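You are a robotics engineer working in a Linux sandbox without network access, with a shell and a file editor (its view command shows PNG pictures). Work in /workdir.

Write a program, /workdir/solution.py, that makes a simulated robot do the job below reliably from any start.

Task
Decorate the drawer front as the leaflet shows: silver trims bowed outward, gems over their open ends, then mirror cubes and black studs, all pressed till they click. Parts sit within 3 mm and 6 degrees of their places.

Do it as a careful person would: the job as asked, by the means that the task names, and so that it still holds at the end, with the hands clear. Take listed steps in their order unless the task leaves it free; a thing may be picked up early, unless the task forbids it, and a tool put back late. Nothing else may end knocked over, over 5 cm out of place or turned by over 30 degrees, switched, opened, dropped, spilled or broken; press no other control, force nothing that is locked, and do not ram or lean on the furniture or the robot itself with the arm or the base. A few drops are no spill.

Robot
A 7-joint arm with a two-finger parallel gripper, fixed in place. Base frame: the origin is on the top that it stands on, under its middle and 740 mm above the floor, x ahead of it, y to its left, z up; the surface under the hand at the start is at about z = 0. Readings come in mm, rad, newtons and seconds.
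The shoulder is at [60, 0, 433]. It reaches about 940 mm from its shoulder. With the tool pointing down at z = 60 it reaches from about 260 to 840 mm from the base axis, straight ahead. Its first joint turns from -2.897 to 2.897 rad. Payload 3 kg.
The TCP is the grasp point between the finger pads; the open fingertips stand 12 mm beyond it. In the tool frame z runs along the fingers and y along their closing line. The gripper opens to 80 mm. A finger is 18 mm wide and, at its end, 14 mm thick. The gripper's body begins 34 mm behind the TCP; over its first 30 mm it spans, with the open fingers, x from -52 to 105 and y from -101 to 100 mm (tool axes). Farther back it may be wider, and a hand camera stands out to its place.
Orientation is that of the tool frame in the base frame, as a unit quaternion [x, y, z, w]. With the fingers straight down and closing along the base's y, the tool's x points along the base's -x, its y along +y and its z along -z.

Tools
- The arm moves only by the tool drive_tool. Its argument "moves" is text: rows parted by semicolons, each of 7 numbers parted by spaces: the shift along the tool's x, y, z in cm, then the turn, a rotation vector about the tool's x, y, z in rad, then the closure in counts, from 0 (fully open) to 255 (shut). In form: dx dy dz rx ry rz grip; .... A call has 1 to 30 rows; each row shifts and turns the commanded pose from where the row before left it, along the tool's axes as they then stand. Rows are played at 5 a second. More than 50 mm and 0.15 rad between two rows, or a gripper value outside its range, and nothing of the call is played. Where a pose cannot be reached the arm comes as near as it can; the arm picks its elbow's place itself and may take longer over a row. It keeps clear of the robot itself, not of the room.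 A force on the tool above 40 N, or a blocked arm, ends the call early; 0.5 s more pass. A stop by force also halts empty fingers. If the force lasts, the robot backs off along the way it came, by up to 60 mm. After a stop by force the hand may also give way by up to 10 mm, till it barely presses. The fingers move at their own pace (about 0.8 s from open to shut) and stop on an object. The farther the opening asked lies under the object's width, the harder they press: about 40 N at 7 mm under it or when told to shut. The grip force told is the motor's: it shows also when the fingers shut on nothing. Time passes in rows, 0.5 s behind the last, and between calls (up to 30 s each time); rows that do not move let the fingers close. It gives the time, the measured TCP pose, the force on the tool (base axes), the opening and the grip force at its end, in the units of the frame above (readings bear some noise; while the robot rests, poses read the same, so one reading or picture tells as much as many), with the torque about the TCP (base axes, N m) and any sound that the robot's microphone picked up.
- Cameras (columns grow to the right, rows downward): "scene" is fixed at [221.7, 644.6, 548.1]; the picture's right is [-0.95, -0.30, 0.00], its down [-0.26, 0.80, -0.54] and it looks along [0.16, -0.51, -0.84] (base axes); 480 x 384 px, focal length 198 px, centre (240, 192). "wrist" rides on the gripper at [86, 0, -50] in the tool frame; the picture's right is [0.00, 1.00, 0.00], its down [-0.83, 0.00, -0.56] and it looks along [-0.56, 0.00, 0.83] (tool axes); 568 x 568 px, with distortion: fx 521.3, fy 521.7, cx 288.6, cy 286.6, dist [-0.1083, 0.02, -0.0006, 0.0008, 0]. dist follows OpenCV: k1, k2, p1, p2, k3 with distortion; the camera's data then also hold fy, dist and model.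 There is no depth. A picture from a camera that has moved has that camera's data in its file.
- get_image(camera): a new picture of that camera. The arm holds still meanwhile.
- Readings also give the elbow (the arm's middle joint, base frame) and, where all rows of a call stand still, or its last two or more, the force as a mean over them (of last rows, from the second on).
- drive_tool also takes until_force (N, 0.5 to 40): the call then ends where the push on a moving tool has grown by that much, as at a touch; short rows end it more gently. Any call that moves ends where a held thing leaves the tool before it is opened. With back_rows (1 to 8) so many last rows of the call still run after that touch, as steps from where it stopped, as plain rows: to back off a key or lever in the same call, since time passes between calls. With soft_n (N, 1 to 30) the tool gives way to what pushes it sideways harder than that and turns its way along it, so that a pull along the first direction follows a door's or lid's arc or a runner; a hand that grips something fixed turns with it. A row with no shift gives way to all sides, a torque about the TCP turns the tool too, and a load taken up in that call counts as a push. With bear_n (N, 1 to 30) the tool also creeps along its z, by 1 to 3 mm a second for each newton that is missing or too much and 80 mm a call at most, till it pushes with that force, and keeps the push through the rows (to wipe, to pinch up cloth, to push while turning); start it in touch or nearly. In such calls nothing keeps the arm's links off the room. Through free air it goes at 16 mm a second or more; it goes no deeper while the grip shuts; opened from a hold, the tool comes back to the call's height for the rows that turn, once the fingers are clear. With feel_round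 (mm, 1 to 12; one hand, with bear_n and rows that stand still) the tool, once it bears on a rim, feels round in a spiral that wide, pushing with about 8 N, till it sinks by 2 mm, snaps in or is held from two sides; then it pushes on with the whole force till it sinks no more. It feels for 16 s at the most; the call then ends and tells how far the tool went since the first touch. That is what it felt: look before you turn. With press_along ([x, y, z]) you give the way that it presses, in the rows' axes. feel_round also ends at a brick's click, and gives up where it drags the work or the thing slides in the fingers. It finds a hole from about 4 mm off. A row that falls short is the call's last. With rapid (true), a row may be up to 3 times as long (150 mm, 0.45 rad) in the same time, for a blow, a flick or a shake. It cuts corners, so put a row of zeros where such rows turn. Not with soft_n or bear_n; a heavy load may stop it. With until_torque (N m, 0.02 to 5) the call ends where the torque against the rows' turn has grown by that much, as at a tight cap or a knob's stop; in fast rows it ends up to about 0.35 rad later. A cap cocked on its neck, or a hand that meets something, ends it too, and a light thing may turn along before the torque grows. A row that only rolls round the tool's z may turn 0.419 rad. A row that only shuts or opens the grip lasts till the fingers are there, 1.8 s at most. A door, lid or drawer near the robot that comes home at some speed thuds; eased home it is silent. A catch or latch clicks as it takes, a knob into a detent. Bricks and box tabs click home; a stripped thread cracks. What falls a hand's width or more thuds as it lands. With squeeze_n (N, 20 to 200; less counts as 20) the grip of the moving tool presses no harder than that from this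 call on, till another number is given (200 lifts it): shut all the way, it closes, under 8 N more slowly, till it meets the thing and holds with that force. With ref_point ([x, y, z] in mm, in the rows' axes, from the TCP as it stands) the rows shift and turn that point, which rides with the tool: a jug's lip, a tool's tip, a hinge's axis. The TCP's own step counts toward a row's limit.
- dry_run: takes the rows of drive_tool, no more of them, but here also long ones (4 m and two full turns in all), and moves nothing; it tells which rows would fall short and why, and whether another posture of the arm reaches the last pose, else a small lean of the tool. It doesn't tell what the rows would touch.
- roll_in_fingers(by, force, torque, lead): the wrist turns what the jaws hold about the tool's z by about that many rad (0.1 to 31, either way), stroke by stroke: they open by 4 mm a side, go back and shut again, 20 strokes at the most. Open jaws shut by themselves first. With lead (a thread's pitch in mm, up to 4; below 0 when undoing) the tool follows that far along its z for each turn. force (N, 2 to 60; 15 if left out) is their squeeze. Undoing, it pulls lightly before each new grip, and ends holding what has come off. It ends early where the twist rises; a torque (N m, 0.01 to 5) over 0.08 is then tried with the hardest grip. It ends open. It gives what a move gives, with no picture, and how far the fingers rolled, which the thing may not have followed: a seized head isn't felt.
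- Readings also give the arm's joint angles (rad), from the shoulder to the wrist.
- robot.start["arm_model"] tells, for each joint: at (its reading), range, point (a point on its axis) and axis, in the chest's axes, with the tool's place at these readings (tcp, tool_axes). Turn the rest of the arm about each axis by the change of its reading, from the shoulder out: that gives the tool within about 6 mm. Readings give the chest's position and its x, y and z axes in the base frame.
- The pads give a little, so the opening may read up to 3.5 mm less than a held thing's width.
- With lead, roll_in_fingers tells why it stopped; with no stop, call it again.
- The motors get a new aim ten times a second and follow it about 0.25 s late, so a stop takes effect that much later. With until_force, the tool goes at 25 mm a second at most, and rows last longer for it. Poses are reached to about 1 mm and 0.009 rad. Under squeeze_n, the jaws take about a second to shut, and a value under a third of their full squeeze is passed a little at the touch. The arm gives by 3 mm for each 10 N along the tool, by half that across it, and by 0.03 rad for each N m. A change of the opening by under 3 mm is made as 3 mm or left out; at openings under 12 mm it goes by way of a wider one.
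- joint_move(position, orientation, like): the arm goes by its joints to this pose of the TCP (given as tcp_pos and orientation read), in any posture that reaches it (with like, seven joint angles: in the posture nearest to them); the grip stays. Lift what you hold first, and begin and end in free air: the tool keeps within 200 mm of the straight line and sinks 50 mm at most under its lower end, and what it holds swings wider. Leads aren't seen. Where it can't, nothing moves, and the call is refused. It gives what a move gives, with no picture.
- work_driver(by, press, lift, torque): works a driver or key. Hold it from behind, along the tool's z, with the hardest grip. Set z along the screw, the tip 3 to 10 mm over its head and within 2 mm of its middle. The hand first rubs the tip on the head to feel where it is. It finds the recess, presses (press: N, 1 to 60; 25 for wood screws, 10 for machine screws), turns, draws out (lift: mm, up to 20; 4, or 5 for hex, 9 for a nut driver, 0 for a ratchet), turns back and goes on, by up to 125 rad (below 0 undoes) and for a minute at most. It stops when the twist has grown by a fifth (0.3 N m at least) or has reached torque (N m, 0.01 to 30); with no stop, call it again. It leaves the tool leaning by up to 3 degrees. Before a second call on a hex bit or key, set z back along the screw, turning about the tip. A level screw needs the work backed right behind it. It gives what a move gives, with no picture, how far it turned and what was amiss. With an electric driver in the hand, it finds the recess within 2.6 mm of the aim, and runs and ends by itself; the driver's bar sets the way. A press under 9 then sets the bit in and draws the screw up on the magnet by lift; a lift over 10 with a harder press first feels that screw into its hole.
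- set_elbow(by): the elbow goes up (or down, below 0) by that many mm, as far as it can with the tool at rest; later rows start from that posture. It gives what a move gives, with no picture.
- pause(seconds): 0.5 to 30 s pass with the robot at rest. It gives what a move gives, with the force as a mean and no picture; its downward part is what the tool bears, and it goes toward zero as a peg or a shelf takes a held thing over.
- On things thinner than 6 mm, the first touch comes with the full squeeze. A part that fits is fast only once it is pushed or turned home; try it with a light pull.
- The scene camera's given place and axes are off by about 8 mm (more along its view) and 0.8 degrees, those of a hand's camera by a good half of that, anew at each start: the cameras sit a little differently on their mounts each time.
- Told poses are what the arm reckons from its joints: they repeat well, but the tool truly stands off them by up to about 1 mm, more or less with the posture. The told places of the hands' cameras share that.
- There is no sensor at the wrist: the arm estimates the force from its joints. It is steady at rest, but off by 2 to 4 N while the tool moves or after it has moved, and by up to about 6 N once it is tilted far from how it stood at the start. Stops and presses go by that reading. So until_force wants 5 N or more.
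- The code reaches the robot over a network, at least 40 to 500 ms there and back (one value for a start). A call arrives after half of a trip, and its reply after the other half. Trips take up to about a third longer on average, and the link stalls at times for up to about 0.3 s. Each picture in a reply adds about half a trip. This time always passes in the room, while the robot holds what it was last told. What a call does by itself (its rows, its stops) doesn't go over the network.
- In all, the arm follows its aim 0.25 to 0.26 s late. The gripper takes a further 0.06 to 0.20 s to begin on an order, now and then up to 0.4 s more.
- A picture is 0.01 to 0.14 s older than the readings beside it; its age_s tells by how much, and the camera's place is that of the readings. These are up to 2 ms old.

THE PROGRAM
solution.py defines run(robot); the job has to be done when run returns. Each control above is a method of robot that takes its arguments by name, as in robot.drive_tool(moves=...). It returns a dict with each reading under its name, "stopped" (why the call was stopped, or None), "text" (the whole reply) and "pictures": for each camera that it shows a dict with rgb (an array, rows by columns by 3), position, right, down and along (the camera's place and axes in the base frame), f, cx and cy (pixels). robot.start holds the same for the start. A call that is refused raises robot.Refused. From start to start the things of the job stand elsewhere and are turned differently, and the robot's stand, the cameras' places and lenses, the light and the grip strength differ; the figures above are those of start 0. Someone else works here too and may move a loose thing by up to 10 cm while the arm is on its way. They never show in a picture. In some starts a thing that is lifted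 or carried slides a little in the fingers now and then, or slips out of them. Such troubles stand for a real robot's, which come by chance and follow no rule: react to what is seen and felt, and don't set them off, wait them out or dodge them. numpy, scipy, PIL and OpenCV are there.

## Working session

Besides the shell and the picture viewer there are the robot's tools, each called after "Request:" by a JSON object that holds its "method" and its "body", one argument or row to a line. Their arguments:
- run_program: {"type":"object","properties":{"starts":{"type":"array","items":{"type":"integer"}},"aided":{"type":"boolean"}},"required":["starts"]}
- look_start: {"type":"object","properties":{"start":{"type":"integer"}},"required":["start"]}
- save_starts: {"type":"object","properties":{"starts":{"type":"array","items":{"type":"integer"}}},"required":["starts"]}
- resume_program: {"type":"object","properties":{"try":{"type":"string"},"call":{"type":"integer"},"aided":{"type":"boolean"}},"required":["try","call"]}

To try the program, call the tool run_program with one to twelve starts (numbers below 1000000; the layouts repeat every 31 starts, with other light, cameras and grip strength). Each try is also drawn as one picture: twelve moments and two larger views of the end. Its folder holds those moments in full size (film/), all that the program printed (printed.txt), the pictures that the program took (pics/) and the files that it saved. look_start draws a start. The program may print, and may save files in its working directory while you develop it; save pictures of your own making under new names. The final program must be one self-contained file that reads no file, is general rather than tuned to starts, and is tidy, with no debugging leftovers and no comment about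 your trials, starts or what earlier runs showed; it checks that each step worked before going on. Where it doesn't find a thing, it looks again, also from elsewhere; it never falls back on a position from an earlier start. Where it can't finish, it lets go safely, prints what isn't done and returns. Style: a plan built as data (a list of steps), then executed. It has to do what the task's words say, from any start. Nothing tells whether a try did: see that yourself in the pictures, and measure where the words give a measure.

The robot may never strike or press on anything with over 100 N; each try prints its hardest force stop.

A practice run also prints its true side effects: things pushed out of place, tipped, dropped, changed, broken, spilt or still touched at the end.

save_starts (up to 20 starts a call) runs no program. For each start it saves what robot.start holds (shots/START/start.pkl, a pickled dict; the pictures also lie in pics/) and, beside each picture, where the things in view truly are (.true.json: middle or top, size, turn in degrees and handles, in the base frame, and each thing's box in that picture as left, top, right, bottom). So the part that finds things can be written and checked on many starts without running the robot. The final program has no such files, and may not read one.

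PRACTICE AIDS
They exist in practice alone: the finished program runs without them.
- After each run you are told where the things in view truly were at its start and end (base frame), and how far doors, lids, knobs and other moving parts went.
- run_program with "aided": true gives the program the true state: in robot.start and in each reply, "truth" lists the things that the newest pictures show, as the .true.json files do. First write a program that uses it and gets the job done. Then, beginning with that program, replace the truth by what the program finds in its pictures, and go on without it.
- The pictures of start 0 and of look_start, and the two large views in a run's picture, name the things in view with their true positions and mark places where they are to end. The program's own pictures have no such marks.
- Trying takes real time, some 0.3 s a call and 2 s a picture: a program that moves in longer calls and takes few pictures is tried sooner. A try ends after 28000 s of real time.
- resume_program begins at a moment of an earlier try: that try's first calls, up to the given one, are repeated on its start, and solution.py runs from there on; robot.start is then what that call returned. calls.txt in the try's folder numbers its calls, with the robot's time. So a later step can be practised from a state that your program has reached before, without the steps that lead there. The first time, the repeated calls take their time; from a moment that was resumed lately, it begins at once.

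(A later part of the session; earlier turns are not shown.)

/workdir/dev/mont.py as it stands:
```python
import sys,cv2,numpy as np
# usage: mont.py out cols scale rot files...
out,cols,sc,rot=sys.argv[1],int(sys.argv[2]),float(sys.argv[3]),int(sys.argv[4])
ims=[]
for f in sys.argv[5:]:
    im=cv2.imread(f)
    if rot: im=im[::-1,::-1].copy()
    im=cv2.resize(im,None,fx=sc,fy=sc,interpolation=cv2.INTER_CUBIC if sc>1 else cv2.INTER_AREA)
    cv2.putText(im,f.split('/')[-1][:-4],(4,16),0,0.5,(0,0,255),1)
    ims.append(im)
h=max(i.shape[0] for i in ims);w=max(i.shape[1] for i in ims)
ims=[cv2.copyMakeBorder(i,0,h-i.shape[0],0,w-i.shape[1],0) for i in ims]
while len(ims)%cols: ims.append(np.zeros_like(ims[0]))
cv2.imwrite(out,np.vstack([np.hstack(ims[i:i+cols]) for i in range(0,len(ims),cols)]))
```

```bash
cd /workdir; grep -v "^\[{" runs/008_start7/printed.txt | sed "s/'stops so far: 1, the hardest at 40 N'//" | cut -c1-260; grep "^\[{" runs/008_start7/printed.txt | python3 -c "
import sys
for l in sys.stdin:
    print([(t['name'],t['centre'],t['yaw'],t['foot_top_z']) for t in eval(l) if t['foot_top_z'][0]>12 or 'drawer' in t['name']])"; F=($(ls runs/008_start7/pics/*wrist.png | tail -n +2)); python3 dev/mont.py dev/a.png 5 0.66 0 ${F[@]:0:5} ${F[@]:6:5} ${F[@]:12:5} ${F[@]:18:5}
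```

```text
swing [234.23 587.09 102.  ] dt 2.5 dq [-0.01 -0.    0.01  0.   -0.01 -0.    0.01] err [ 0.07 -0.59  0.2 ] [ 0.12  0.23 -0.13] None
open t 4.3 [233.4, 587.2, 102.4] F [1.2, -2.4, -0.7] T [0.37, 0.14, 0.18] w 42.8 0.0 ['mean force: [1.24, -1.96, -0.41]']
down t 5.9 [234.1, 587.5, 27.3] F [1.1, -1.6, -0.7] T [0.11, 0.21, 0.01] w 42.8 0.0 []
shut t 7.2 [234.0, 587.1, 27.1] F [1.2, -1.3, -0.5] T [0.08, 0.2, -0.04] w 27.9 27.1 ['mean force: [1.14, -1.53, -0.49]']
lift t 9.2 [234.2, 586.8, 96.6] F [-0.1, -1.4, -1.4] T [0.06, 0.07, -0.14] w 27.9 27.9 []
bad path 42.5034720680281 89.81199712868437 64.67948096972879
over t 9.2 [234.2, 586.8, 96.6] F [-0.1, -1.4, -1.4] T [0.06, 0.07, -0.14] w 27.9 27.9 []
near t 15.2 [261.1, 116.5, 61.1] F [0.6, -1.0, -1.2] T [0.0, 0.15, -0.01] w 27.9 28.3 []
push 12.9 t 16.6 [260.7, 115.9, 57.9] F [0.8, -1.0, 0.1] T [0.08, 0.16, 0.05] w 27.9 28.0 []
push 10.0 t 17.9 [261.2, 116.1, 55.0] F [0.7, -1.8, 2.8] T [0.19, 0.11, 0.24] w 27.9 28.3 []
push 9.1 t 19.3 [261.1, 116.3, 54.1] F [0.1, -0.6, 3.0] T [0.16, 0.03, 0.15] w 27.9 27.6 []
push 6.2 t 20.7 [261.8, 116.9, 51.2] F [1.5, 1.0, 9.3] T [0.25, 0.39, 0.28] w 27.9 27.5 []
push 4.1 t 22.1 [261.8, 116.7, 49.1] F [2.3, -0.3, 11.2] T [0.11, 0.38, 0.22] w 27.9 28.5 []
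push 3.9 t 23.4 [261.5, 116.4, 48.9] F [0.0, -3.2, 21.9] T [0.17, 0.24, 0.37] w 27.9 28.2 []
push 3.3 t 24.8 [261.2, 115.8, 48.3] F [-1.3, -5.2, 29.8] T [0.23, -0.15, 0.53] w 27.9 28.4 []
bear -3.1 t 27.3 [259.4, 115.3, 41.9] F [-5.5, -4.3, 29.6] T [0.21, 0.19, 0.48] w 28.2 27.8 ['mean force: [-3.03, -4.45, 23.87]']
release t 29.9 [259.3, 115.3, 41.8] F [0.8, -1.6, 0.1] T [0.22, 0.18, 0.03] w 35.0 0.1 ['mean force: [0.45, -1.35, 0.5]']
up t 31.9 [261.6, 115.6, 94.5] F [0.9, -1.1, -1.1] T [0.24, 0.11, -0.03] w 35.0 0.2 []
swing [398.63 298.89 110.  ] dt 2.9 dq [ 0.   -0.   -0.   -0.    0.    0.01 -0.  ] err [-0.03  0.71  0.8 ] [-0.13  0.19  0.21] None
open t 36.4 [398.5, 299.2, 110.4] F [-0.2, -1.5, -1.0] T [0.11, 0.04, 0.05] w 56.1 0.0 ['mean force: [-0.04, -1.4, -1.1]']
down t 37.9 [398.5, 299.0, 34.5] F [2.4, -1.3, 1.2] T [0.1, 0.18, 0.13] w 56.1 0.1 []
shut t 39.6 [398.1, 298.8, 34.6] F [1.8, -1.2, 0.4] T [0.05, 0.16, 0.06] w 38.8 28.2 ['mean force: [1.9, -1.26, 1.14]']
lift t 41.6 [398.3, 298.2, 104.7] F [2.1, 1.0, -1.2] T [-0.04, 0.19, -0.02] w 38.8 28.4 []
swing [331.05 131.77 108.  ] dt 2.2 dq [-0.   -0.    0.01  0.    0.04  0.   -0.03] err [-0.15  0.23  0.4 ] [-0.11  0.    0.11] None
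over t 43.8 [330.9, 132.0, 108.4] F [0.9, -1.5, -0.1] T [0.14, 0.14, 0.04] w 38.8 27.6 []
near t 45.4 [331.1, 132.1, 68.0] F [1.1, -0.8, 1.8] T [0.19, 0.08, 0.08] w 38.8 28.1 []
push 12.1 t 46.8 [331.3, 132.0, 65.1] F [1.0, -1.4, 1.7] T [0.23, 0.09, 0.05] w 38.8 27.8 []
push 9.0 t 48.1 [330.9, 132.1, 62.0] F [-0.7, -1.2, 2.4] T [0.18, 0.02, -0.02] w 38.8 27.6 []
push 7.2 t 49.5 [331.5, 132.3, 60.2] F [-2.6, 1.0, 4.1] T [0.26, 0.03, 0.04] w 38.8 28.0 []
push 3.6 t 50.9 [330.9, 132.4, 56.6] F [-1.2, 3.1, 0.7] T [0.1, 0.01, 0.14] w 38.8 27.5 []
push 0.1 t 52.2 [331.0, 132.5, 53.1] F [-0.4, -0.6, -0.3] T [0.22, 0.11, 0.19] w 38.8 28.3 []
push -1.4 t 53.6 [330.9, 132.5, 51.6] F [-0.4, -1.4, 5.7] T [0.23, 0.06, 0.11] w 38.8 27.5 []
push -3.0 t 55.0 [330.7, 132.5, 50.0] F [-2.4, 0.1, 11.1] T [0.26, -0.04, 0.06] w 38.8 28.0 ['heard: snap']
bear -5.9 t 57.4 [331.0, 132.3, 47.1] F [-1.9, -1.4, 25.5] T [0.16, 0.2, -0.05] w 38.8 27.8 ['mean force: [-3.1, -1.34, 24.48]']
release t 60.0 [331.0, 132.2, 46.9] F [0.5, -0.2, 0.6] T [0.02, 0.09, -0.11] w 47.9 0.0 ['mean force: [0.42, -0.26, 0.85]']
up t 61.3 [330.8, 131.6, 98.9] F [1.6, -0.2, -0.9] T [0.16, 0.15, -0.01] w 47.9 0.1 []
swing [414.75 356.57 109.  ] dt 4.3 dq [-0.03  0.    0.02 -0.   -0.04  0.    0.03] err [ 0.05  0.13 -0.3 ] [-0.11  0.05 -0.03] None
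open t 67.2 [414.8, 356.8, 108.6] F [0.2, -2.7, -1.1] T [0.3, 0.07, -0.1] w 40.8 0.0 ['mean force: [0.16, -2.84, -1.0]']
down t 68.8 [414.8, 356.5, 33.2] F [0.6, -0.6, 1.7] T [0.07, 0.1, 0.01] w 40.8 0.1 []
shut t 70.1 [414.6, 356.3, 33.3] F [0.8, -0.5, 1.8] T [0.05, 0.1, 0.0] w 24.1 28.2 ['mean force: [0.84, -0.55, 1.81]']
lift t 72.1 [414.6, 356.3, 103.9] F [1.0, -0.8, -2.4] T [0.1, 0.12, -0.11] w 24.1 27.8 []
swing [260.75 307.27 107.  ] dt 2.2 dq [-0.01  0.    0.    0.   -0.02 -0.    0.01] err [ 0.25 -0.27 -0.1 ] [ 0.16 -0.    0.  ] None
over t 74.3 [261.0, 307.0, 106.9] F [2.5, 0.0, -1.2] T [0.11, 0.4, 0.04] w 24.1 28.2 []
near t 75.9 [261.0, 307.2, 66.8] F [1.1, -1.8, 0.6] T [0.22, 0.22, 0.13] w 24.1 27.5 []
push 12.0 t 77.2 [261.0, 307.0, 64.0] F [1.1, -0.5, 0.7] T [0.13, 0.16, 0.13] w 24.1 28.5 []
push 8.8 t 78.6 [260.9, 306.6, 60.8] F [0.8, -1.2, 0.7] T [0.08, 0.23, 0.15] w 24.1 28.1 []
push 6.2 t 80.0 [260.9, 306.6, 58.2] F [-0.5, -1.4, 0.7] T [0.16, 0.03, 0.17] w 24.1 27.7 []
push 3.0 t 81.4 [260.8, 306.7, 55.0] F [0.6, -0.7, 0.9] T [0.03, 0.17, 0.14] w 24.1 28.0 []
push -0.4 t 82.7 [260.8, 306.8, 51.6] F [0.2, 0.4, 0.9] T [0.03, 0.13, 0.22] w 24.1 28.3 []
push -1.4 t 84.1 [260.9, 306.9, 50.6] F [-0.1, -0.2, 3.7] T [0.03, 0.07, 0.27] w 24.1 28.0 []
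push -1.6 t 85.5 [260.9, 306.9, 50.4] F [-1.6, -2.4, 12.8] T [0.0, 0.09, 0.26] w 24.1 28.0 []
bear -3.0 t 87.0 [260.5, 306.6, 49.0] F [-1.2, -0.8, 0.9] T [0.24, 0.37, 0.06] w 24.1 27.7 ['mean force: [-3.22, -5.04, 22.74]', , 'stopped in row 4: the force on the tool passed its limit at 40 N (the readings are from after the stop); the commanded pose is n
release t 88.5 [260.4, 306.5, 48.9] F [0.4, -0.8, -1.0] T [0.25, 0.1, 0.06] w 33.0 0.1 ['mean force: [0.17, -0.92, -0.99]', 'heard: snap', ]
up t 89.9 [260.4, 306.3, 108.9] F [-0.2, -0.7, -2.0] T [0.15, 0.05, 0.02] w 33.0 0.0 []
swing [251.75 663.57  99.5 ] dt 3.8 dq [-0.  0.  0. -0. -0.  0.  0.] err [-0.25  0.13  0.2 ] [-0.07  0.09 -0.11] None
open t 95.1 [251.7, 663.6, 99.7] F [2.3, -3.6, -0.9] T [0.33, 0.32, 0.1] w 36.0 0.1 ['mean force: [2.34, -3.46, -0.85]', ]
down t 96.7 [251.8, 663.6, 23.8] F [1.2, -1.7, 1.7] T [0.18, 0.14, 0.11] w 36.0 0.1 []
shut t 98.1 [251.9, 663.4, 23.8] F [1.5, -1.7, 2.0] T [0.2, 0.16, 0.09] w 18.4 28.1 ['mean force: [1.56, -1.61, 2.1]', ]
lift t 100.0 [251.9, 663.5, 94.4] F [2.0, -0.2, -0.6] T [0.01, 0.26, -0.08] w 18.4 28.7 []
swing [260.75 374.57  97.5 ] dt 2.7 dq [-0.01 -0.    0.01  0.   -0.02  0.    0.02] err [-0.15 -0.17  0.6 ] [-0.07  0.09 -0.11] None
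over t 102.7 [260.6, 374.4, 98.1] F [-0.1, -0.4, -1.3] T [0.12, 0.23, 0.07] w 18.4 27.8 []
near t 104.2 [260.2, 374.4, 57.4] F [1.7, -2.0, 1.6] T [0.21, 0.29, 0.23] w 18.4 28.2 []
push 12.2 t 105.6 [260.9, 375.1, 54.7] F [2.3, -2.1, 1.3] T [0.24, 0.27, 0.08] w 18.4 28.4 []
push 9.1 t 107.0 [260.8, 374.7, 51.6] F [2.1, -2.6, 0.2] T [0.36, 0.26, 0.14] w 18.4 27.4 []
push 5.7 t 108.3 [260.4, 374.7, 48.2] F [1.5, -1.1, 1.0] T [0.25, 0.19, 0.22] w 18.4 28.1 []
push 3.6 t 109.7 [260.5, 375.0, 46.1] F [0.3, 0.2, 2.0] T [0.09, 0.03, 0.19] w 18.0 28.2 []
push 0.1 t 111.1 [260.6, 375.0, 42.6] F [0.1, -1.0, 0.9] T [0.01, 0.06, 0.17] w 18.0 28.4 []
push -1.8 t 112.5 [260.6, 375.0, 40.7] F [-1.9, -0.5, 4.5] T [0.12, 0.18, 0.14] w 18.0 27.7 []
push -2.0 t 113.8 [260.7, 375.2, 40.5] F [-3.2, -2.9, 12.5] T [0.12, 0.26, 0.15] w 18.0 27.6 []
bear -3.2 t 116.2 [260.6, 375.4, 39.3] F [-5.0, -5.6, 27.4] T [-0.09, 0.28, 0.1] w 18.0 28.1 ['mean force: [-4.88, -5.98, 26.29]', 'heard: snap', ]
release t 119.2 [260.4, 375.2, 39.4] F [0.1, 0.6, 0.3] T [0.06, 0.08, 0.09] w 27.9 0.0 ['mean force: [0.57, 0.59, 0.39]', ]
up t 120.6 [260.9, 374.7, 89.6] F [0.9, -1.2, -1.2] T [0.21, 0.14, 0.02] w 27.9 0.1 []
[('bowed trim', [259.0, 122.0, 38.0], -92.0, [26.0, 50.0]), ('drawer front', [260.0, 295.0, 24.0], -90.0, [10.0, 38.0])]
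[('bowed trim', [260.0, 122.0, 38.0], -92.0, [26.0, 50.0]), ('gem plug', [327.0, 135.0, 41.0], 151.0, [26.0, 57.0]), ('drawer front', [261.0, 295.0, 24.0], -90.0, [10.0, 38.0])]
[('bowed trim', [260.0, 122.0, 38.0], -92.0, [26.0, 50.0]), ('gem plug', [326.0, 135.0, 41.0], 151.0, [26.0, 57.0]), ('mirror cube', [260.0, 308.0, 38.0], 0.0, [26.0, 51.0]), ('drawer front', [260.0, 295.0, 24.0], -90.0, [10.0, 38.0])]
[('bowed trim', [260.0, 121.0, 38.0], -92.0, [26.0, 50.0]), ('gem plug', [327.0, 134.0, 41.0], 151.0, [26.0, 57.0]), ('mirror cube', [261.0, 307.0, 38.0], 0.0, [26.0, 51.0]), ('black gem stud', [261.0, 374.0, 35.0], 46.0, [26.0, 44.0]), ('drawer front', [261.0, 294.0, 24.0], -90.0, [10.0, 38.0])]
```

View /workdir/dev/a.png

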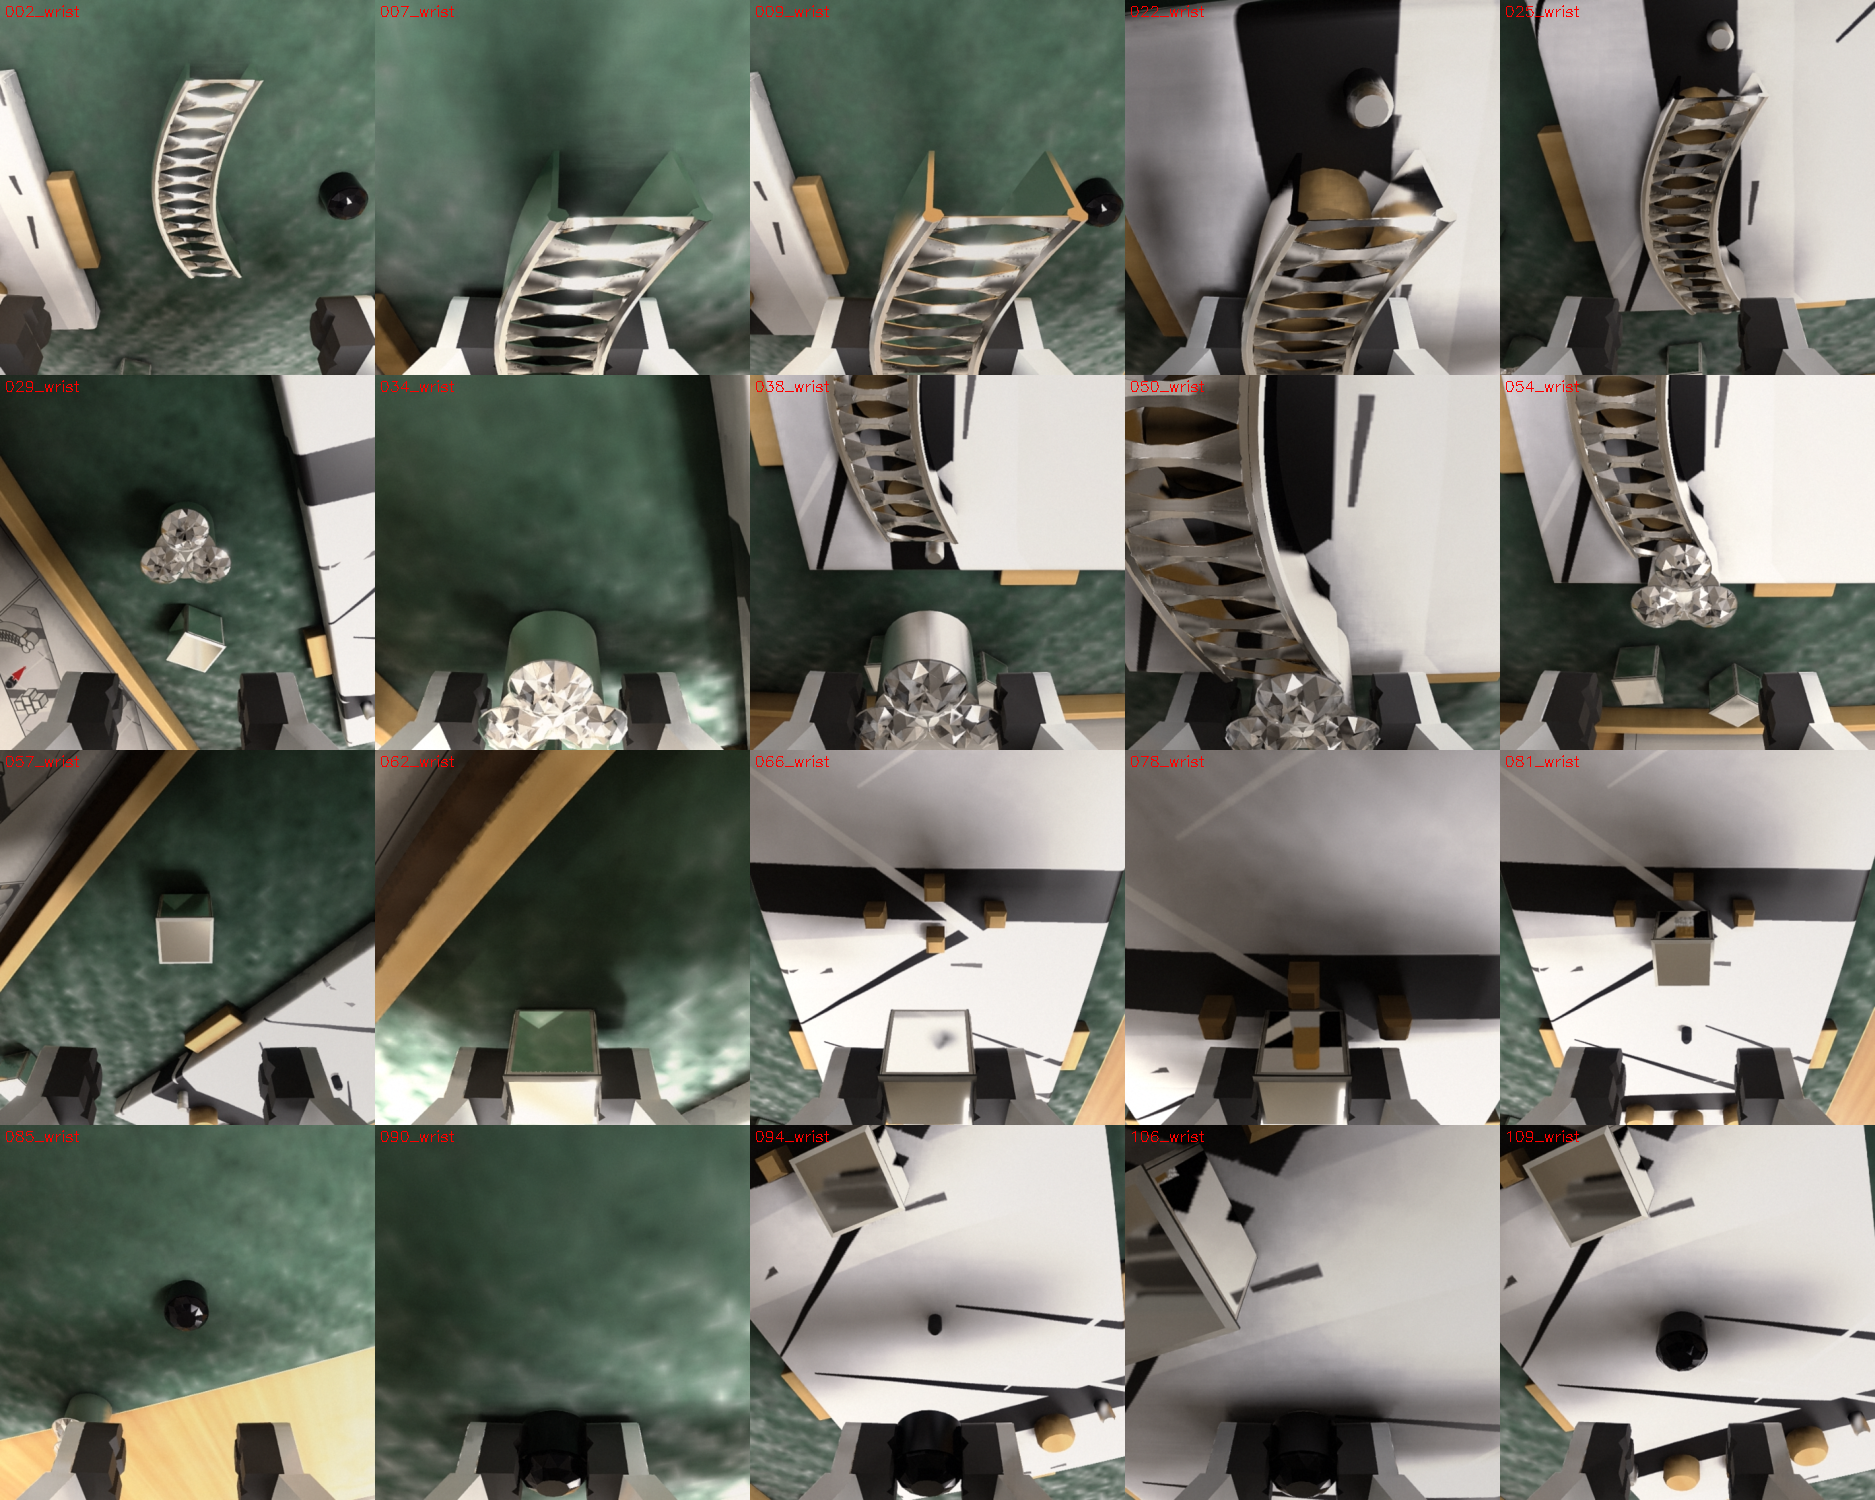

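```bash
cd /workdir; ls; ls dev runs; cat dev/core0.py; echo ------; cat solution.py | tail -120
```

```text
dev
pics
runs
shots
solution.py
src
start0
dev:
a.png
b.png
base.py
c.png
cal7.npy
cam.py
core0.py
fit0.py
kin.py
mont.py
rect0.py
sheet.py
sheet0.png
sheet1.png
sheet2.png
wsheet0.png
wsheet1.png
wsheet2.png

runs:
002_start1
004_start1
005_start24
006_start1
007_start7
008_start7
import numpy as np, cv2, pickle
from scipy.spatial.transform import Rotation as Rot
np.set_printoptions(precision=2,suppress=True,linewidth=170)
UP=np.array([0,0,1.])
def rot(axis,deg): return Rot.from_euler(axis,deg,degrees=True).as_matrix()
def tool(yaw,lean=0):
    return rot('z',yaw)@rot('y',180+lean)
def dot(a,b): return (a*b).sum(-1)
SHOULDER=np.array([60.,0,433])
LIM=np.array([[-2.86234, 2.86234], [-1.72788, 1.72788], [-2.86234, 2.86234], [0.10472, 3.03687], [-2.86234, 2.86234], [-0.57596, 3.12414], [-3.64774, 2.07694]])
def inverse(p,R,q7):
    z=R[...,2]; x6=-np.cos(q7)[...,None]*R[...,0]+np.sin(q7)[...,None]*R[...,1]
    a6=np.cross(x6,z); v=p-207*z-88*x6-SHOULDER
    ca,sa=316*384-82.5**2,82.5*700
    with np.errstate(invalid='ignore'):
        q4=np.arctan2(sa,ca)+np.arccos((dot(v,v)-316**2-384**2-2*82.5**2)/2/np.hypot(ca,sa))
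        A=384+316*np.cos(q4)+82.5*np.sin(q4); B=-82.5-316*np.sin(q4)+82.5*np.cos(q4)
        sw=np.arccos(A/np.hypot(dot(v,x6),dot(v,z)))
        q6=(np.arctan2(dot(v,x6),dot(v,z))+np.stack([sw,-sw])+1.5)%(2*np.pi)-1.5
        f=np.cos(q6)[...,None]*z+np.sin(q6)[...,None]*x6
        nf=(v-A[...,None]*f)/B[...,None]
        u=np.cos(q4)[...,None]*f-np.sin(q4)[...,None]*nf
        a4=np.cross(f,nf)
        q1=np.arctan2(u[...,1],u[...,0]); q2=np.arccos(u[...,2])
        a2=np.stack([-np.sin(q1),np.cos(q1),0*q1],-1)
        ang=lambda a,b,n:np.arctan2(dot(np.cross(a,b),n),dot(a,b))
        q=np.stack(np.broadcast_arrays(q1,q2,ang(a2,a4,u),q4,ang(a4,a6,f),q6,q7),-1)
        m=q*[1,-1,1,1,1,1,1]; m[...,[0,2]]-=np.pi*np.sign(m[...,[0,2]])
    return np.concatenate([q,m])
def forward(q):
    c,s=np.cos(q.T)[...,None],np.sin(q.T)[...,None]
    r=c[0]*[1,0,0]+s[0]*[0,1,0]; a2=np.cross(UP,r); u=s[1]*r+c[1]*UP
    a4=c[2]*a2+s[2]*np.cross(u,a2); nu=np.cross(a4,u)
    E=SHOULDER+316*u+82.5*nu; f=c[3]*u+s[3]*nu
    W=E+384*f-82.5*np.cross(a4,f)
    a6=c[4]*a4+s[4]*np.cross(f,a4); g=np.cross(a6,f)
    z=c[5]*f+s[5]*g; x6=s[5]*f-c[5]*g
    X=s[6]*a6-c[6]*x6; Y=s[6]*x6+c[6]*a6; p=W+88*x6+207*z
    balls=[(E+60*a4,58),(E-60*a4,58),(W-290*f,60),(W-210*f+20*a6,60),(W-130*f+80*a6,35),(W-65*f+85*a6,35),(W+70*a6,58),(W,55),(p-232*z,52),(p-190*z,52),(p-135*z,46),
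           (p-122*z-62*Y,28),(p-60*z+92*X,19),(p-72*z-36*X,21)]+[(p-h*z+y*Y,28) for h in(60,85) for y in(-76,-38,0,38,76)]
    trunk=[(SHOULDER+75*a2,60),(SHOULDER-75*a2,60),(SHOULDER+120*u,60),(SHOULDER+190*u,60)]
    pack=lambda b:(np.stack([x for x,_ in b],1),np.array([r for _,r in b],float))
    return p,np.stack([X,Y,z],-1),pack(balls),pack(trunk)
def box_dist(P,lo,hi): return np.linalg.norm(np.maximum(np.maximum(np.array(lo)-P,P-np.array(hi)),0),axis=-1)
def arm_room(q,D):
    p,R,(B,r),(T,rt)=forward(q)
    own=np.minimum.reduce([box_dist(B,[60,0,100],[60,0,433])-65,box_dist(B,[-20,-20,100],[60,20,170])-72,box_dist(B,[-200,-125,75],[150,220,100]),box_dist(B,[-164,173,100],[-164,173,2000])-30])-r
    near=(np.linalg.norm(B[:,4:,None]-T[:,None],axis=-1)-r[4:,None]-rt).min((1,2))
    L=(B-D[:3,3])@D[:3,:3]
    back=np.minimum(410-L[...,1],np.maximum((221+0.725*L[...,2]-L[...,1])*0.81,L[...,2]-270))-r
    floor=(B[:,:11,2]-r[:11]-60).min(1)
    return np.minimum(own.min(1),near),np.minimum(back.min(1)-15,floor)
def posture(p,R,D,near=None,n=400):
    q=inverse(np.array(p,float),R,np.linspace(*LIM[6],n)).reshape(-1,7)
    q=q[((q>LIM[:,0]+.03)&(q<LIM[:,1]-.03)).all(1)&(q[:,5]<2.2)]
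    if not len(q): return None
    own,room=arm_room(q,D); ok=(own>8)&(room>0)
    q=q[ok]
    if not len(q): return None
    cost=q[:,2]**2*.5+q[:,4]**2*.5+np.maximum(0,30-own[ok])*.05
    if near is not None: cost=cost+0.02*((q-near)**2).sum(1)
    return q[cost.argmin()],cost.min(),own[ok][cost.argmin()]
CAMP=np.array([86,0,-50.]); CAMA=np.array([-0.5621,0,0.8271])
def frame(x,y,yaw,z=0):
    T=np.eye(4);T[:3,:3]=rot('z',yaw);T[:3,3]=x,y,z;return T
class Arm:
    def __init__(s,robot,D):
        s.r=robot; s.last=robot.start; s.grip=0; s.D=D; s.aim=s.pose()
    def pose(s):
        return np.array(s.last['tcp_pos'],float), Rot.from_quat(s.last['orientation']).as_matrix()
    def q(s): return np.array(s.last['joint angles'])
    def swing(s,p,R):
        res=posture(p,R,s.D,s.q())
        if res is None: print('no posture',p); return False
        q=res[0]
        path=np.linspace(s.q(),q,25); own,room=arm_room(path,s.D); pz=forward(path)[0][:,2].min()
        if own.min()<0 or room.min()<-5 or pz<75: print('bad path',own.min(),room.min(),pz); return False
        t=s.last['t']
        try: s.last=s.r.joint_move(position=list(map(float,p)),orientation=list(map(float,Rot.from_matrix(R).as_quat())),like=list(map(float,q)))
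        except s.r.Refused as e: print('refused',e,q,res[2]); return False
        s.aim=(np.array(p,float),R)
        P,Rm=s.pose()
        print('swing',np.array(p),'dt %.1f'%(s.last['t']-t),'dq',s.q()-q,'err',P-p,Rot.from_matrix(Rm@R.T).as_rotvec()*57.3,s.last['stopped'])
        return True
    def go(s,p,R=None,grip=None,step=45,hold=0,**kw):
        p0,R0=s.aim
        if R is None: R=R0
        if grip is not None: s.grip=grip
        p=np.array(p,float)
        rv=Rot.from_matrix(R0.T@R).as_rotvec()
        n=max(1,int(np.ceil(max(np.linalg.norm(p-p0)/step,np.linalg.norm(rv)/0.14))))
        rows=[];Rc=R0
        for i in range(n):
            d=Rc.T@((p-p0)/n)/10
            rows.append(' '.join('%.4f'%v for v in [*d,*(rv/n)])+' %d'%s.grip)
            Rc=Rc@Rot.from_rotvec(rv/n).as_matrix()
        rows+=['0 0 0 0 0 0 %d'%s.grip]*hold
        for k in range(0,len(rows),30):
            s.last=s.r.drive_tool(moves=';'.join(rows[k:k+30]),**kw)
            if s.last['stopped']: break
        s.aim=s.pose() if s.last['stopped'] else (p,R)
        return s.last
    def view(s,target,dist,yaw,lean):
        R=tool(yaw,lean); cam=np.array(target)-R@CAMA*dist
        return cam-R@CAMP,R
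    def snap(s,name=None):
        r=s.r.get_image(camera='wrist'); return r
def truth_drawer(robot):
    for t in robot.start['truth']:
        if t['name']=='drawer front': return frame(*t['centre'][:2],t['yaw'])
def brief(tag,r):
    extra=[l for l in r['text'].split('\n') if not l.split(':')[0] in ('t','tcp_pos','orientation','ft_force','torque','grip_width','grasp_force','joint angles','elbow','chest position','chest axes',"joints allow a turn about the tool's z of",'truth')]
    print(tag,'t',r['t'],r['tcp_pos'],'F',r['ft_force'],'T',r['torque'],'w',r['grip_width'],r['grasp_force'],extra)
def counts(w): return int(round(255*(1-w/80)))
------
        f=np.cos(q6)[...,None]*z+np.sin(q6)[...,None]*x6
        nf=(v-A[...,None]*f)/B[...,None]
        u=np.cos(q4)[...,None]*f-np.sin(q4)[...,None]*nf
        a4=np.cross(f,nf)
        q1=np.arctan2(u[...,1],u[...,0]); q2=np.arccos(u[...,2])
        a2=np.stack([-np.sin(q1),np.cos(q1),0*q1],-1)
        ang=lambda a,b,n:np.arctan2(dot(np.cross(a,b),n),dot(a,b))
        q=np.stack(np.broadcast_arrays(q1,q2,ang(a2,a4,u),q4,ang(a4,a6,f),q6,q7),-1)
        m=q*[1,-1,1,1,1,1,1]; m[...,[0,2]]-=np.pi*np.sign(m[...,[0,2]])
    return np.concatenate([q,m])
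def forward(q):
    c,s=np.cos(q.T)[...,None],np.sin(q.T)[...,None]
    r=c[0]*[1,0,0]+s[0]*[0,1,0]; a2=np.cross(UP,r); u=s[1]*r+c[1]*UP
    a4=c[2]*a2+s[2]*np.cross(u,a2); nu=np.cross(a4,u)
    E=SHOULDER+316*u+82.5*nu; f=c[3]*u+s[3]*nu
    W=E+384*f-82.5*np.cross(a4,f)
    a6=c[4]*a4+s[4]*np.cross(f,a4); g=np.cross(a6,f)
    z=c[5]*f+s[5]*g; x6=s[5]*f-c[5]*g
    X=s[6]*a6-c[6]*x6; Y=s[6]*x6+c[6]*a6; p=W+88*x6+207*z
    balls=[(E+60*a4,58),(E-60*a4,58),(W-290*f,60),(W-210*f+20*a6,60),(W-130*f+80*a6,35),(W-65*f+85*a6,35),(W+70*a6,58),(W,55),(p-232*z,52),(p-190*z,52),(p-135*z,46),
           (p-122*z-62*Y,28),(p-60*z+92*X,19),(p-72*z-36*X,21)]+[(p-h*z+y*Y,28) for h in(60,85) for y in(-76,-38,0,38,76)]
    trunk=[(SHOULDER+75*a2,60),(SHOULDER-75*a2,60),(SHOULDER+120*u,60),(SHOULDER+190*u,60)]
    pack=lambda b:(np.stack([x for x,_ in b],1),np.array([r for _,r in b],float))
    return p,np.stack([X,Y,z],-1),pack(balls),pack(trunk)
def box_dist(P,lo,hi): return np.linalg.norm(np.maximum(np.maximum(np.array(lo)-P,P-np.array(hi)),0),axis=-1)
def arm_room(q,D):
    p,R,(B,r),(T,rt)=forward(q)
    own=np.minimum.reduce([box_dist(B,[60,0,100],[60,0,433])-65,box_dist(B,[-20,-20,100],[60,20,170])-72,box_dist(B,[-200,-125,75],[150,220,100]),box_dist(B,[-164,173,100],[-164,173,2000])-30])-r
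    near=(np.linalg.norm(B[:,4:,None]-T[:,None],axis=-1)-r[4:,None]-rt).min((1,2))
    L=(B-D[:3,3])@D[:3,:3]
    back=np.minimum(410-L[...,1],np.maximum((221+0.725*L[...,2]-L[...,1])*0.81,L[...,2]-270))-r
    floor=(B[:,:11,2]-r[:11]-60).min(1)
    return np.minimum(own.min(1),near),np.minimum(back.min(1)-15,floor)
def posture(p,R,D,near=None,n=400):
    q=inverse(np.array(p,float),R,np.linspace(*LIM[6],n)).reshape(-1,7)
    q=q[((q>LIM[:,0]+.03)&(q<LIM[:,1]-.03)).all(1)&(q[:,5]<2.2)]
    if not len(q): return None
    own,room=arm_room(q,D); ok=(own>8)&(room>0)
    q=q[ok]
    if not len(q): return None
    cost=q[:,2]**2*.5+q[:,4]**2*.5+np.maximum(0,30-own[ok])*.05
    if near is not None: cost=cost+0.02*((q-near)**2).sum(1)
    return q[cost.argmin()],cost.min(),own[ok][cost.argmin()]
CAMP=np.array([86,0,-50.]); CAMA=np.array([-0.5621,0,0.8271])
def frame(x,y,yaw,z=0):
    T=np.eye(4);T[:3,:3]=rot('z',yaw);T[:3,3]=x,y,z;return T
class Arm:
    def __init__(s,robot,D):
        s.r=robot; s.last=robot.start; s.grip=0; s.D=D; s.aim=s.pose()
    def pose(s):
        return np.array(s.last['tcp_pos'],float), Rot.from_quat(s.last['orientation']).as_matrix()
    def q(s): return np.array(s.last['joint angles'])
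    def swing(s,p,R):
        res=posture(p,R,s.D,s.q())
        if res is None: print('no posture',p); return False
        q=res[0]
        path=np.linspace(s.q(),q,25); own,room=arm_room(path,s.D); pz=forward(path)[0][:,2].min()
        if own.min()<0 or room.min()<-5 or pz<75: print('bad path',own.min(),room.min(),pz); return False
        t=s.last['t']
        try: s.last=s.r.joint_move(position=list(map(float,p)),orientation=list(map(float,Rot.from_matrix(R).as_quat())),like=list(map(float,q)))
        except s.r.Refused as e: print('refused',e,q,res[2]); return False
        s.aim=(np.array(p,float),R)
        P,Rm=s.pose()
        print('swing',np.array(p),'dt %.1f'%(s.last['t']-t),'dq',s.q()-q,'err',P-p,Rot.from_matrix(Rm@R.T).as_rotvec()*57.3,s.last['stopped'])
        return True
    def go(s,p,R=None,grip=None,step=45,hold=0,**kw):
        p0,R0=s.aim
        if R is None: R=R0
        if grip is not None: s.grip=grip
        p=np.array(p,float)
        rv=Rot.from_matrix(R0.T@R).as_rotvec()
        n=max(1,int(np.ceil(max(np.linalg.norm(p-p0)/step,np.linalg.norm(rv)/0.14))))
        rows=[];Rc=R0
        for i in range(n):
            d=Rc.T@((p-p0)/n)/10
            rows.append(' '.join('%.4f'%v for v in [*d,*(rv/n)])+' %d'%s.grip)
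            Rc=Rc@Rot.from_rotvec(rv/n).as_matrix()
        rows+=['0 0 0 0 0 0 %d'%s.grip]*hold
        for k in range(0,len(rows),30):
            s.last=s.r.drive_tool(moves=';'.join(rows[k:k+30]),**kw)
            if s.last['stopped']: break
        s.aim=s.pose() if s.last['stopped'] else (p,R)
        return s.last
    def view(s,target,dist,yaw,lean):
        R=tool(yaw,lean); cam=np.array(target)-R@CAMA*dist
        return cam-R@CAMP,R
    def snap(s,name=None):
        r=s.r.get_image(camera='wrist'); return r
def truth_drawer(robot):
    for t in robot.start['truth']:
        if t['name']=='drawer front': return frame(*t['centre'][:2],t['yaw'])
def brief(tag,r):
    extra=[l for l in r['text'].split('\n') if not l.split(':')[0] in ('t','tcp_pos','orientation','ft_force','torque','grip_width','grasp_force','joint angles','elbow','chest position','chest axes',"joints allow a turn about the tool's z of",'truth')]
    print(tag,'t',r['t'],r['tcp_pos'],'F',r['ft_force'],'T',r['torque'],'w',r['grip_width'],r['grasp_force'],extra)
def counts(w): return int(round(255*(1-w/80)))
def run(robot):
    D=truth_drawer(robot); a=Arm(robot,D); OFF=np.array([.75,-.43,0])
    jobs=[('trim',frame(234,595,-94,10)@frame(7.5,0,0),D@frame(179.4,0,0,28),(0,0,17),90,27),
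          ('gem',frame(394,296,-140,10)@frame(0,2.9,120),D@frame(162.8,64.4,0,28),(0,5.9,25),90,40),
          ('cube',frame(414,357,43,10),D@frame(-12.7,0,90,28),(0,0,24),90,24.6),
          ('stud',frame(251,664,-20,10),D@frame(-80,0,70,28),(0,0,14.5),90,20)]
    for name,A,B,g,yaw,w in jobs:
        G=np.eye(4);G[:3,:3]=tool(yaw);G[:3,3]=g
        P,Q=A@G,B@G; p=P[:3,3]+OFF;q=Q[:3,3]+OFF
        a.swing(p+[0,0,75],P[:3,:3]); a.snap()
        brief('open',a.go(p+[0,0,75],grip=counts(w+16)))
        brief('down',a.go(p,step=20))
        brief('shut',a.go(p,grip=255))
        a.snap()
        brief('lift',a.go(p+[0,0,70],step=20))
        a.swing(q+[0,0,55],Q[:3,:3]); brief('over',a.last); a.snap()
        brief('near',a.go(q+[0,0,15],step=20))
        for k in range(7):
            r=a.go(q+[0,0,12-3*k],step=1,until_force=20); brief('push %.1f'%(r['tcp_pos'][2]-q[2]),r)
            if r['stopped']: break
        r=a.last=robot.drive_tool(moves=';'.join(['0 0 0 0 0 0 255']*8),bear_n=28); brief('bear %.1f'%(r['tcp_pos'][2]-q[2]),r); a.aim=a.pose()
        a.snap()
        brief('release',a.go(a.aim[0],grip=counts(w+8)))
        brief('up',a.go(a.aim[0]+[0,0,60],step=20)); a.snap()
        print([t for t in a.snap()['truth'] if 'board' not in t['name']])
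```

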